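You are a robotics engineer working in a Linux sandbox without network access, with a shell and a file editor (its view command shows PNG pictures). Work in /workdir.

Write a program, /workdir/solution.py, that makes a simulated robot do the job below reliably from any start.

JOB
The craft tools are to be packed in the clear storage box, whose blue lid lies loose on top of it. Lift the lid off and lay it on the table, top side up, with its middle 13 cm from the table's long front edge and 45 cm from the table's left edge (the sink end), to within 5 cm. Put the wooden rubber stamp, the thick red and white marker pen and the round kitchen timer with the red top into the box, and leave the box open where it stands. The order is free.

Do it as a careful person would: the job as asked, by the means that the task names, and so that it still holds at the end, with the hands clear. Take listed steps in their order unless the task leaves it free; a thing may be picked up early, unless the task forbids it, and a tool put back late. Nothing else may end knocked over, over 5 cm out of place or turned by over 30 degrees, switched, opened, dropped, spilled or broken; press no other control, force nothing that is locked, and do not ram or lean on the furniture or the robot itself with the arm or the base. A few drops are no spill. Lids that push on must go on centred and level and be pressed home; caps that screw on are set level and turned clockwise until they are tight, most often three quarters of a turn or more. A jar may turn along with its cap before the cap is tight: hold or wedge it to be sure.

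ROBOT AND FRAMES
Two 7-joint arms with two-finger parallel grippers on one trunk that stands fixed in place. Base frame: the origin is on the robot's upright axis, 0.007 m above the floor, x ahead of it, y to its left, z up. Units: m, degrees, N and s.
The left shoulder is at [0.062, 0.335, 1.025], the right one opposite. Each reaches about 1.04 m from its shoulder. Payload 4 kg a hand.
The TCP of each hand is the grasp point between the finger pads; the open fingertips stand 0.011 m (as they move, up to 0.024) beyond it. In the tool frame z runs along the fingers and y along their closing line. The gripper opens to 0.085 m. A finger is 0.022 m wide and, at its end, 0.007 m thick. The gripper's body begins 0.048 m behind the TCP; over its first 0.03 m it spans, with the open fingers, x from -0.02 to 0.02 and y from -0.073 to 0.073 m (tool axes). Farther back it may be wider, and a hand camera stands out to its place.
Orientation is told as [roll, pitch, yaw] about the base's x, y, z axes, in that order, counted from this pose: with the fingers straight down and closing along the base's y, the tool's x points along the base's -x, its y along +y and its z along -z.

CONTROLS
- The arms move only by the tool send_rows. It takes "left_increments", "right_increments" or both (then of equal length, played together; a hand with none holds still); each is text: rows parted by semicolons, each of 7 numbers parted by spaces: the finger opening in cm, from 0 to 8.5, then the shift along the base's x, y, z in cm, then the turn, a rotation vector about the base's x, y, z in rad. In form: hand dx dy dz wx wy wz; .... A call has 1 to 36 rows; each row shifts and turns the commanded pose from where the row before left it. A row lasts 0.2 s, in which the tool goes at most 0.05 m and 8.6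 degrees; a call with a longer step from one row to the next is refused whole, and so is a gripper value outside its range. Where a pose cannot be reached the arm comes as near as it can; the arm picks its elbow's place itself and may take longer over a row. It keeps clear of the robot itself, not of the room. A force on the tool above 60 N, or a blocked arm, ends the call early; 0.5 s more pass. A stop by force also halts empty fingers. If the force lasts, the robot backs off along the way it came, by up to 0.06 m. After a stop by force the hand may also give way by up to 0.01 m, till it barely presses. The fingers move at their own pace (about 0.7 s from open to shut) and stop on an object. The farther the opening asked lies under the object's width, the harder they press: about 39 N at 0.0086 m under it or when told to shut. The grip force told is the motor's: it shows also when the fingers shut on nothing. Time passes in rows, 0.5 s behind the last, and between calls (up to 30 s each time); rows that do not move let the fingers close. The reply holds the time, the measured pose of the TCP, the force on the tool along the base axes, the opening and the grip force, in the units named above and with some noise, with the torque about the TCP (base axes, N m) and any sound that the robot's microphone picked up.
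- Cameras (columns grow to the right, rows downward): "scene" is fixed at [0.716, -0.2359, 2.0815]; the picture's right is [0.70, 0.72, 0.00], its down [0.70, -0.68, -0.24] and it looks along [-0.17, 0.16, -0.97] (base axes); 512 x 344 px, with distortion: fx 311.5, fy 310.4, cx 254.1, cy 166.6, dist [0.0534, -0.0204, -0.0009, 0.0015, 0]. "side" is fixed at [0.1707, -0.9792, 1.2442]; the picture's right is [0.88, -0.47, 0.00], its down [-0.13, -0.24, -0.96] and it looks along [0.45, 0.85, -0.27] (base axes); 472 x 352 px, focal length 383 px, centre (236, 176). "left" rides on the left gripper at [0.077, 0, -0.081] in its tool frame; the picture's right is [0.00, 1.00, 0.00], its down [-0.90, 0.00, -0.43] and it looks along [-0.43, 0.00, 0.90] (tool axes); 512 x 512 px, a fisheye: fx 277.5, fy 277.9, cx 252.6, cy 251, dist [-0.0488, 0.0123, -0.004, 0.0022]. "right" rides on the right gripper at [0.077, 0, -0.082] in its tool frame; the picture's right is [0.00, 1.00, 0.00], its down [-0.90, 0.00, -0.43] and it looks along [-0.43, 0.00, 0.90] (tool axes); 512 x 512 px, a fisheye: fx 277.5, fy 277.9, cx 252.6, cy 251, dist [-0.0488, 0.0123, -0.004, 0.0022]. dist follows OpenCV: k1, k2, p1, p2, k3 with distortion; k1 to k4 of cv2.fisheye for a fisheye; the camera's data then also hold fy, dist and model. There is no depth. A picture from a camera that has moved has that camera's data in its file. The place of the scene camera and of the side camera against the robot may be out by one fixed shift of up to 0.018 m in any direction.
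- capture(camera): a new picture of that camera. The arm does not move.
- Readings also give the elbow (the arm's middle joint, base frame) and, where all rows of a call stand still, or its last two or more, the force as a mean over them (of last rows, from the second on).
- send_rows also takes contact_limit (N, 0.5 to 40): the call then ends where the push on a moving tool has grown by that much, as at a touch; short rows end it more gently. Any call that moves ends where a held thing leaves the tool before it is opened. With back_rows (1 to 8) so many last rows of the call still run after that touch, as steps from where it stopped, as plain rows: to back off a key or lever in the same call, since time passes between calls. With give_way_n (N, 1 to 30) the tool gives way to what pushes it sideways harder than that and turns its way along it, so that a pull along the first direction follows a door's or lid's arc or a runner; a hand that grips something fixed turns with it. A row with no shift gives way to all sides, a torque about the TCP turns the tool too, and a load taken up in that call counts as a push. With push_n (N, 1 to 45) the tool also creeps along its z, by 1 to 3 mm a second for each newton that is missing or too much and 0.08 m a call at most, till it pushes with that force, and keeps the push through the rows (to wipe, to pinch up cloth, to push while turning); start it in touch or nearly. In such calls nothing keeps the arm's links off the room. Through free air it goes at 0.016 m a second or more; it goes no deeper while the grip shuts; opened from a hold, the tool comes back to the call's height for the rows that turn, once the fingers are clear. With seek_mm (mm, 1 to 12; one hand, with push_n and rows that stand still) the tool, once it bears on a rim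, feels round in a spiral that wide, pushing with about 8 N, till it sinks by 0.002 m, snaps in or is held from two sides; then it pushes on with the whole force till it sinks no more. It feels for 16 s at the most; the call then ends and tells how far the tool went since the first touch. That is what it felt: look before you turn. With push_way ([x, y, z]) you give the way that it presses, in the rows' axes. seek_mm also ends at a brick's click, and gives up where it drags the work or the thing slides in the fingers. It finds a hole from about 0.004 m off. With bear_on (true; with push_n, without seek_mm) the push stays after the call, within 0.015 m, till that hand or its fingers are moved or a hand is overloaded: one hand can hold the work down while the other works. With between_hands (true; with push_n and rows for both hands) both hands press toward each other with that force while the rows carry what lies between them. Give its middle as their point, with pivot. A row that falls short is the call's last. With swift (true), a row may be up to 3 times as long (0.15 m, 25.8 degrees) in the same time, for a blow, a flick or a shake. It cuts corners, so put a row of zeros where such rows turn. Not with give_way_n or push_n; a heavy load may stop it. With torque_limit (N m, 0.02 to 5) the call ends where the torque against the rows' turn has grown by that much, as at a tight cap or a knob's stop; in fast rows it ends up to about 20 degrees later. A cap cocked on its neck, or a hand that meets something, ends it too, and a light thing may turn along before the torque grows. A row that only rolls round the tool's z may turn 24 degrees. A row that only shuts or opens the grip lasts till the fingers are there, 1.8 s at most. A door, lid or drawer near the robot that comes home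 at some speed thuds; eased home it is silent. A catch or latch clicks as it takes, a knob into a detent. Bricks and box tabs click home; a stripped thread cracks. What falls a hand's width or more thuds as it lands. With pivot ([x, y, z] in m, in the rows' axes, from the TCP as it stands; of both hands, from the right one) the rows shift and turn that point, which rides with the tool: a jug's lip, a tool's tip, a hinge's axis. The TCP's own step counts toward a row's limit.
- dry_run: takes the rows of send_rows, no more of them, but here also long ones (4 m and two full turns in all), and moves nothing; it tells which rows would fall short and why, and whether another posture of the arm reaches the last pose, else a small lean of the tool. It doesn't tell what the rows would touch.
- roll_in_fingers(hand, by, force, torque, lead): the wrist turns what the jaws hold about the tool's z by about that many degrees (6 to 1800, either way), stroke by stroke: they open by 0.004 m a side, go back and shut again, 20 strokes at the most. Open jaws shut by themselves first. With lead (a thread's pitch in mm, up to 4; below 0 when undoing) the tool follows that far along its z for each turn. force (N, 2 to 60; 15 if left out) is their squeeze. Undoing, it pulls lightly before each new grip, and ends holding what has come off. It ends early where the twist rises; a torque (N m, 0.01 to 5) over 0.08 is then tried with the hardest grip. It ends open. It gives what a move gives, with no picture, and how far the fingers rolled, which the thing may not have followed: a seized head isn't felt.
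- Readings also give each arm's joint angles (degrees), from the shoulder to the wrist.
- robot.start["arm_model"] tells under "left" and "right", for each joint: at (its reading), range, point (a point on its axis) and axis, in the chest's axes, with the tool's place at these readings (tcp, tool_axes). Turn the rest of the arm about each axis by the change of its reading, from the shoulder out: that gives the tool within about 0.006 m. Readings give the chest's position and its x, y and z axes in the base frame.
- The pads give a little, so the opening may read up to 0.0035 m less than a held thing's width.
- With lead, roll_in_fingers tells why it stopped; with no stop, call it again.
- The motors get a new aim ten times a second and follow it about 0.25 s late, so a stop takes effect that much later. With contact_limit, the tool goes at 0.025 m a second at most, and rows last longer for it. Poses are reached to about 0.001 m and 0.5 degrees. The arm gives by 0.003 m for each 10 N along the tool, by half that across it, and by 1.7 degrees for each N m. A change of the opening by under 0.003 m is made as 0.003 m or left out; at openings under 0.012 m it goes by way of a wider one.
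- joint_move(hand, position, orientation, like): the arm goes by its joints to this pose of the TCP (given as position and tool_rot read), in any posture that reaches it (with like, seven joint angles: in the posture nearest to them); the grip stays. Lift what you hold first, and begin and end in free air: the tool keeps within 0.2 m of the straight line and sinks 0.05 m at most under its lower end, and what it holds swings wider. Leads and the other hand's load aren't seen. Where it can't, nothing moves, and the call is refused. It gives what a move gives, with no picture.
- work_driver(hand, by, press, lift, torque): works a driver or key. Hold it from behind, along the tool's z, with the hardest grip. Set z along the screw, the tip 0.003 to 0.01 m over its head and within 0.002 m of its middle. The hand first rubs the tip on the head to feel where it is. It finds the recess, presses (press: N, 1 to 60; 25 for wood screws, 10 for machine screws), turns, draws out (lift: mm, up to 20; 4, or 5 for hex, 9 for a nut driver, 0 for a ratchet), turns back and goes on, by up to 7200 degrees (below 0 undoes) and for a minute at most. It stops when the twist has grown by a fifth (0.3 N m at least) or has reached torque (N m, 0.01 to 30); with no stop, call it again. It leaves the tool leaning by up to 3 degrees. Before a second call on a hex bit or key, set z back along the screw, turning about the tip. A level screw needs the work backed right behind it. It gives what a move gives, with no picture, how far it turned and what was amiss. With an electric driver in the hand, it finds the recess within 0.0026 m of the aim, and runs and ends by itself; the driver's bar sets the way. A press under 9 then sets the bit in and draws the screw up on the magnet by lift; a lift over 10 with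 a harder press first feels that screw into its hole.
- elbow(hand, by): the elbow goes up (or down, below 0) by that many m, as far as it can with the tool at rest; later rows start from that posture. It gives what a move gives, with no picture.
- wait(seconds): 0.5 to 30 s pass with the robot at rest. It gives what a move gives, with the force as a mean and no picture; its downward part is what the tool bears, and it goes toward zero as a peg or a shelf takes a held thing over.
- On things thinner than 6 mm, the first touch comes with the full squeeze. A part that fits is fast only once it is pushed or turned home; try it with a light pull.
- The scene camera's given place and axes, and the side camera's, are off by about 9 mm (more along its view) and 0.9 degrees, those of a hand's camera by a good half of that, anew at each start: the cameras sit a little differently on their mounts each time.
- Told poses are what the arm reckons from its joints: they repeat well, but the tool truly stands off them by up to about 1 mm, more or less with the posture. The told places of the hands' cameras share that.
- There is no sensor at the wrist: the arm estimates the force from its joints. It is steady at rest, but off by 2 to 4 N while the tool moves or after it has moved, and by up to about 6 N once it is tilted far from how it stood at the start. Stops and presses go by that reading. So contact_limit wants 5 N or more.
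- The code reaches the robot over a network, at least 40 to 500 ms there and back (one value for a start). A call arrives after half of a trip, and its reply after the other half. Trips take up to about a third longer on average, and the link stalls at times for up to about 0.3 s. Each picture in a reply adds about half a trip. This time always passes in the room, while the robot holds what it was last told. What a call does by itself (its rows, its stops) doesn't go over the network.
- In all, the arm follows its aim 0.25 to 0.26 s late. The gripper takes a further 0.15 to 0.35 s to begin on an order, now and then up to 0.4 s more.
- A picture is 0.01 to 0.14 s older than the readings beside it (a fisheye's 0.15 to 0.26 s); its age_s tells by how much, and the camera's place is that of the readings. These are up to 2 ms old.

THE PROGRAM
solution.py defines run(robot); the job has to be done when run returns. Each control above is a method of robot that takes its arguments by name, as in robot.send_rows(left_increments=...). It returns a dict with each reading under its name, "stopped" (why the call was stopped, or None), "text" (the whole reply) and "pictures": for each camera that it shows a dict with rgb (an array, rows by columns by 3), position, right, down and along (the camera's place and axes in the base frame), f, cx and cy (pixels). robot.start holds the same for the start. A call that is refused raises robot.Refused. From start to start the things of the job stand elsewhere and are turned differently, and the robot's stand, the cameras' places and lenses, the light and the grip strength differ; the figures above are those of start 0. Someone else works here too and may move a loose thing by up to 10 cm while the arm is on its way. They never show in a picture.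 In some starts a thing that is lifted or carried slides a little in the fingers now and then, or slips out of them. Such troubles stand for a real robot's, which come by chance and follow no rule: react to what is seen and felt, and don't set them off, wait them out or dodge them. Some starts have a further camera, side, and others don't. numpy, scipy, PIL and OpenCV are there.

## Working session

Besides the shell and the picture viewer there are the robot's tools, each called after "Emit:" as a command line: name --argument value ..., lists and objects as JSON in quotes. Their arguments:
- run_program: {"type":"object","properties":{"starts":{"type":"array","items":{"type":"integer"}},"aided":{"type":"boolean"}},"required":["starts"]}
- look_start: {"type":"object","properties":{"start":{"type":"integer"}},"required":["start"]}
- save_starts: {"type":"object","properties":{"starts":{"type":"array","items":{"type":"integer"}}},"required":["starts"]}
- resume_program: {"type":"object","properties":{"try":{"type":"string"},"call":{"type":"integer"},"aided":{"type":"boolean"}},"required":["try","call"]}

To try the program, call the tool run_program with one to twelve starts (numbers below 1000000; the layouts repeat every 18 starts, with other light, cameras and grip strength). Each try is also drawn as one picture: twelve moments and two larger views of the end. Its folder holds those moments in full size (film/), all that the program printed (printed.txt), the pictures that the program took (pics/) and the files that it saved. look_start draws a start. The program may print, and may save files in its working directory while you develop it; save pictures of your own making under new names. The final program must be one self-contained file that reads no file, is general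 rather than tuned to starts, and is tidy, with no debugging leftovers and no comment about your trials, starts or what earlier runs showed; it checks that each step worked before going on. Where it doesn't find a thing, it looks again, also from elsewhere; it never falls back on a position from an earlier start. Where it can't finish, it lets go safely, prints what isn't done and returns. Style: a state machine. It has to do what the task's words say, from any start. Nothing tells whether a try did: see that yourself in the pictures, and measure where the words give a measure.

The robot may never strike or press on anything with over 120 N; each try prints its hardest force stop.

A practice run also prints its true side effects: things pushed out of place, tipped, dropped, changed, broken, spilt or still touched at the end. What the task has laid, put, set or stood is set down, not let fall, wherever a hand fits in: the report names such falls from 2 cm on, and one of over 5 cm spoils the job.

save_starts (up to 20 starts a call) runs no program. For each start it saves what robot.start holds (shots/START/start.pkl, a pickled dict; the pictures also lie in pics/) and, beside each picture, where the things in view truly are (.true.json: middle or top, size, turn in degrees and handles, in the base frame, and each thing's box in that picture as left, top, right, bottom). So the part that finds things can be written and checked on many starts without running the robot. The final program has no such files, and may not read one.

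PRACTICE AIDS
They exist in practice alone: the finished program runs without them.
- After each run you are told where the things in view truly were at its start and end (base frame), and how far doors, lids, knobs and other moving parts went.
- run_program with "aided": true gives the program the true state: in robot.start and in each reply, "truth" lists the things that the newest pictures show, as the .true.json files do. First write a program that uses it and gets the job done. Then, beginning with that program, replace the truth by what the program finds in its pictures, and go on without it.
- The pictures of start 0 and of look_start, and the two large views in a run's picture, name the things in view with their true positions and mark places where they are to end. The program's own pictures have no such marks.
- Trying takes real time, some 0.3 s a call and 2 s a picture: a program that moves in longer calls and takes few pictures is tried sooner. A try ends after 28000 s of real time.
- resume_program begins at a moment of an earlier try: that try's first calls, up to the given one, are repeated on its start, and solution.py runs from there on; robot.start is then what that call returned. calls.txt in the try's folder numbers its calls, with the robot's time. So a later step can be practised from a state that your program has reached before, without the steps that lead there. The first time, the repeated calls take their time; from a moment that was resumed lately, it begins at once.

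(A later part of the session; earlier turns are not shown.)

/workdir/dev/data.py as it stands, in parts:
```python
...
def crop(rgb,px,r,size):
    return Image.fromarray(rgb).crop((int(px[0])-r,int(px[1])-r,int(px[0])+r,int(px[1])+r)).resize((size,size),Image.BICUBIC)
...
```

View /workdir/runs/036_start700014/film.png

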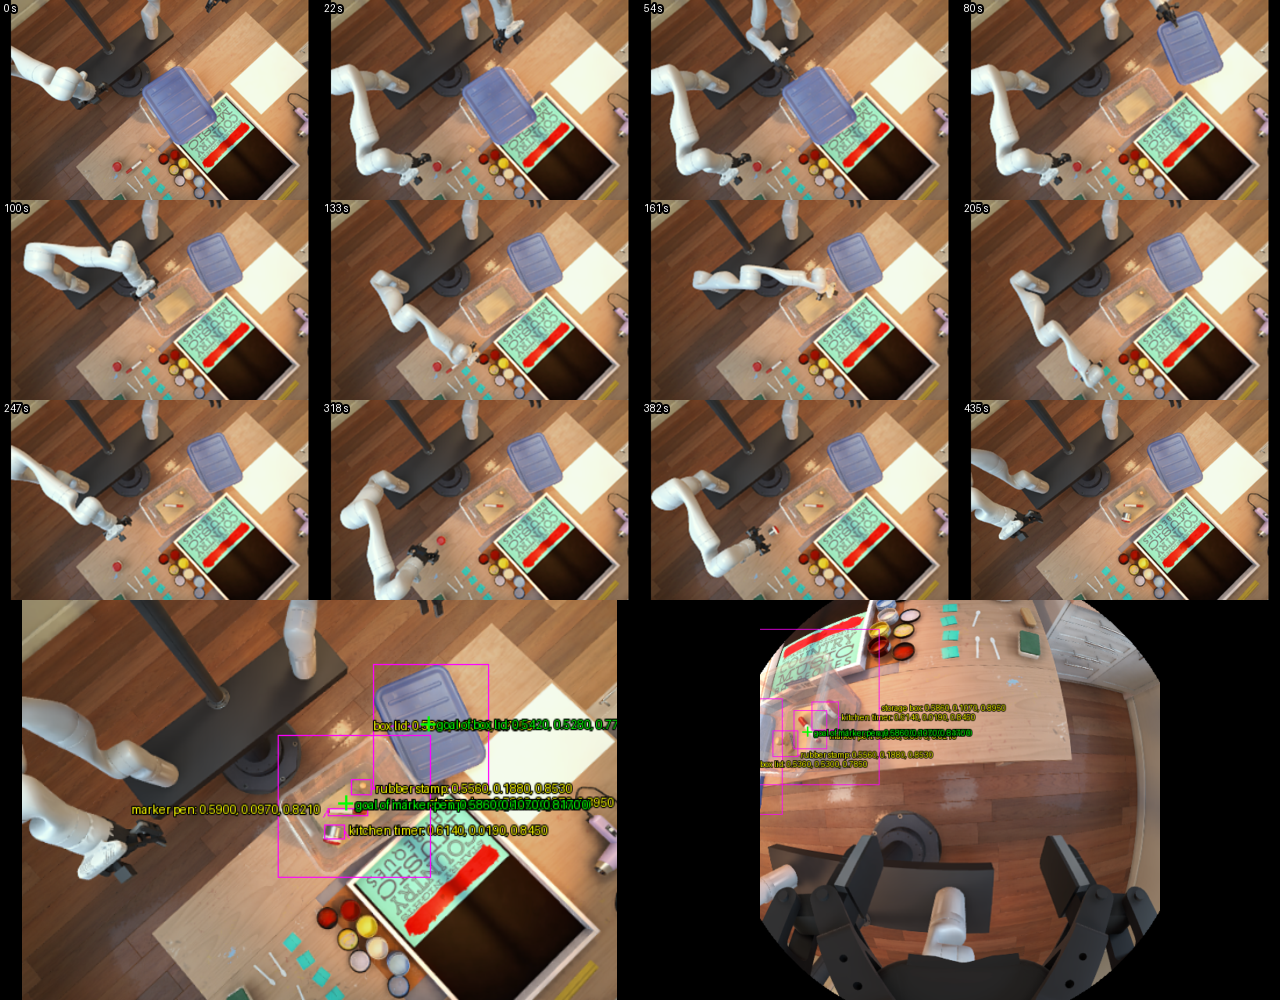

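View /workdir/runs/037_start700030/film.png

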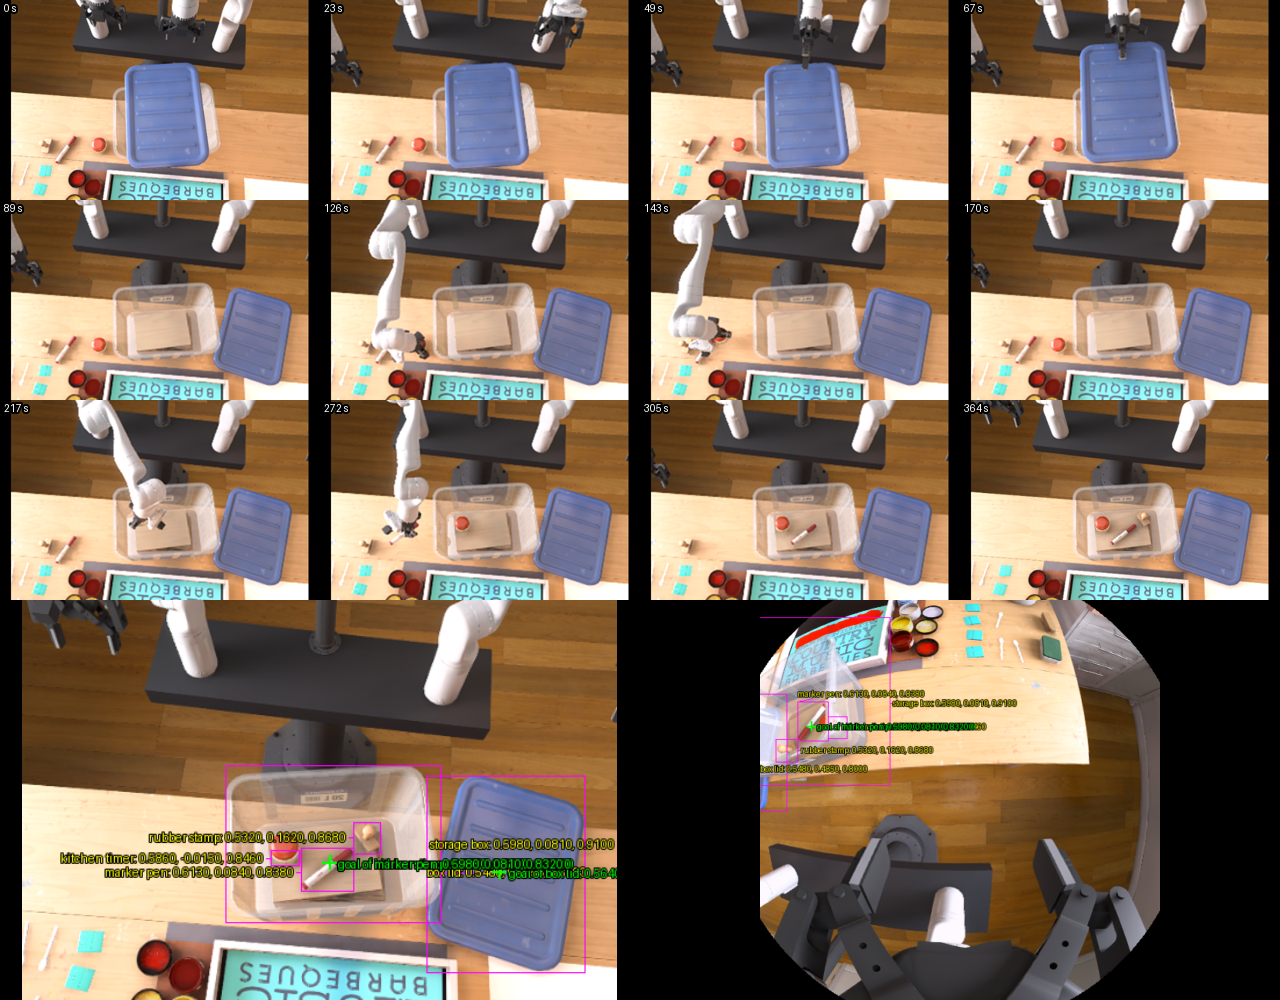

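```bash
cd /workdir && python -c "
from PIL import Image
M=Image.new('RGB',(1280,1200))
for i,s in enumerate((700023,700026)): M.paste(Image.open('runs/037_start%d/film.png'%s).crop((0,0,1280,600)),(0,600*i))
M.save('/tmp/slips.png')"
```

```text
(no output)
```

View /tmp/slips.png

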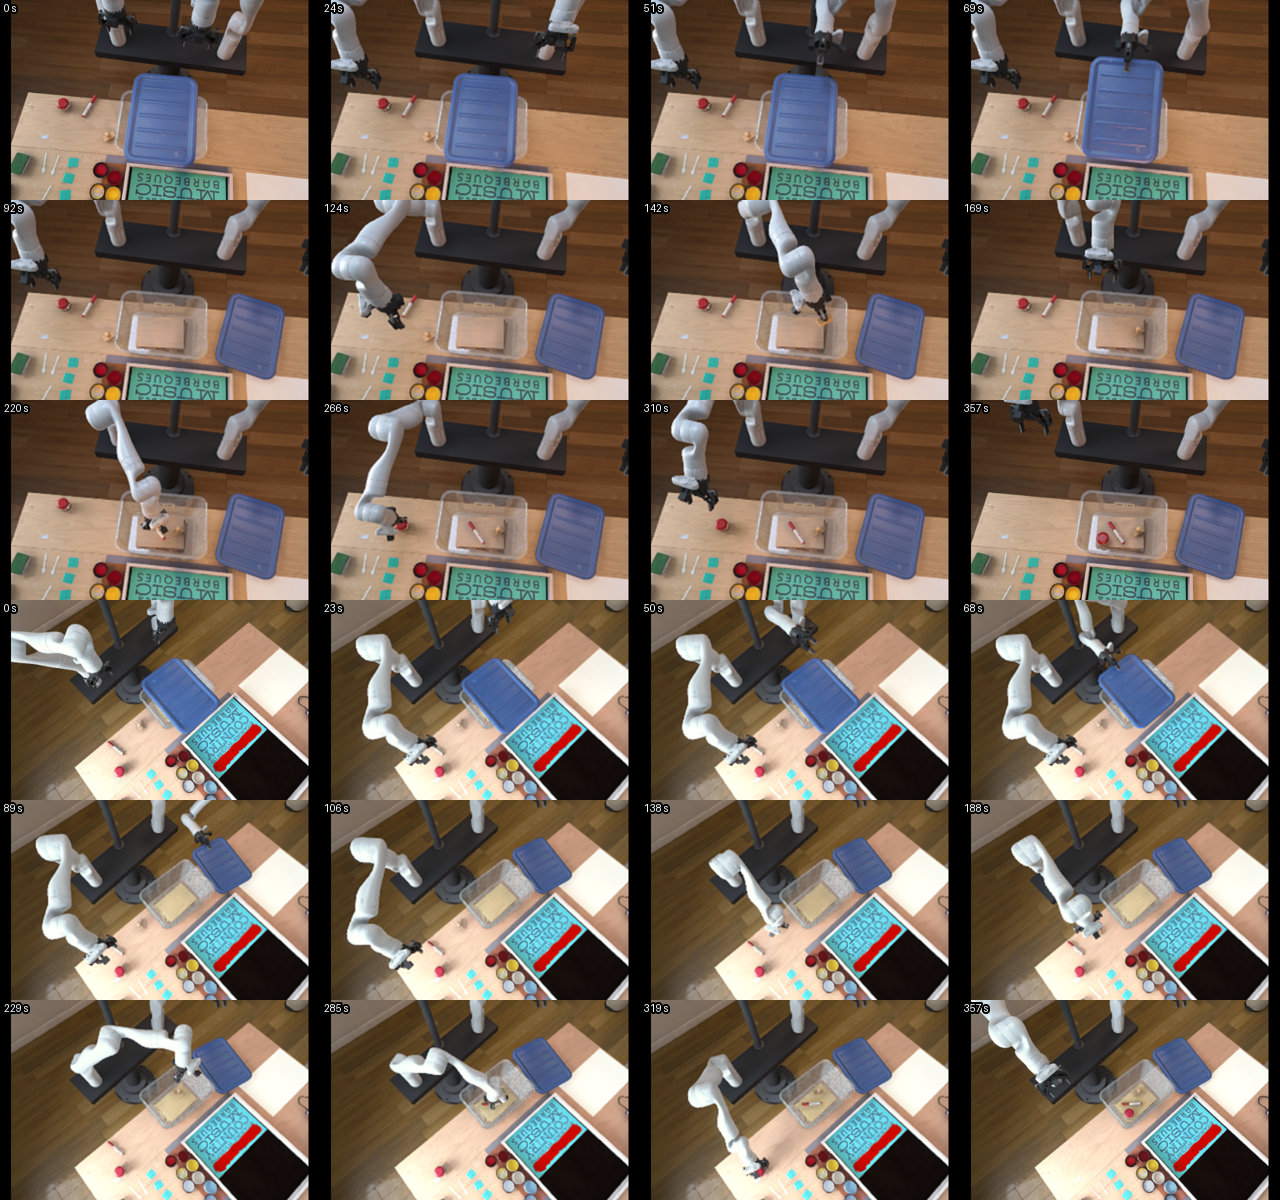

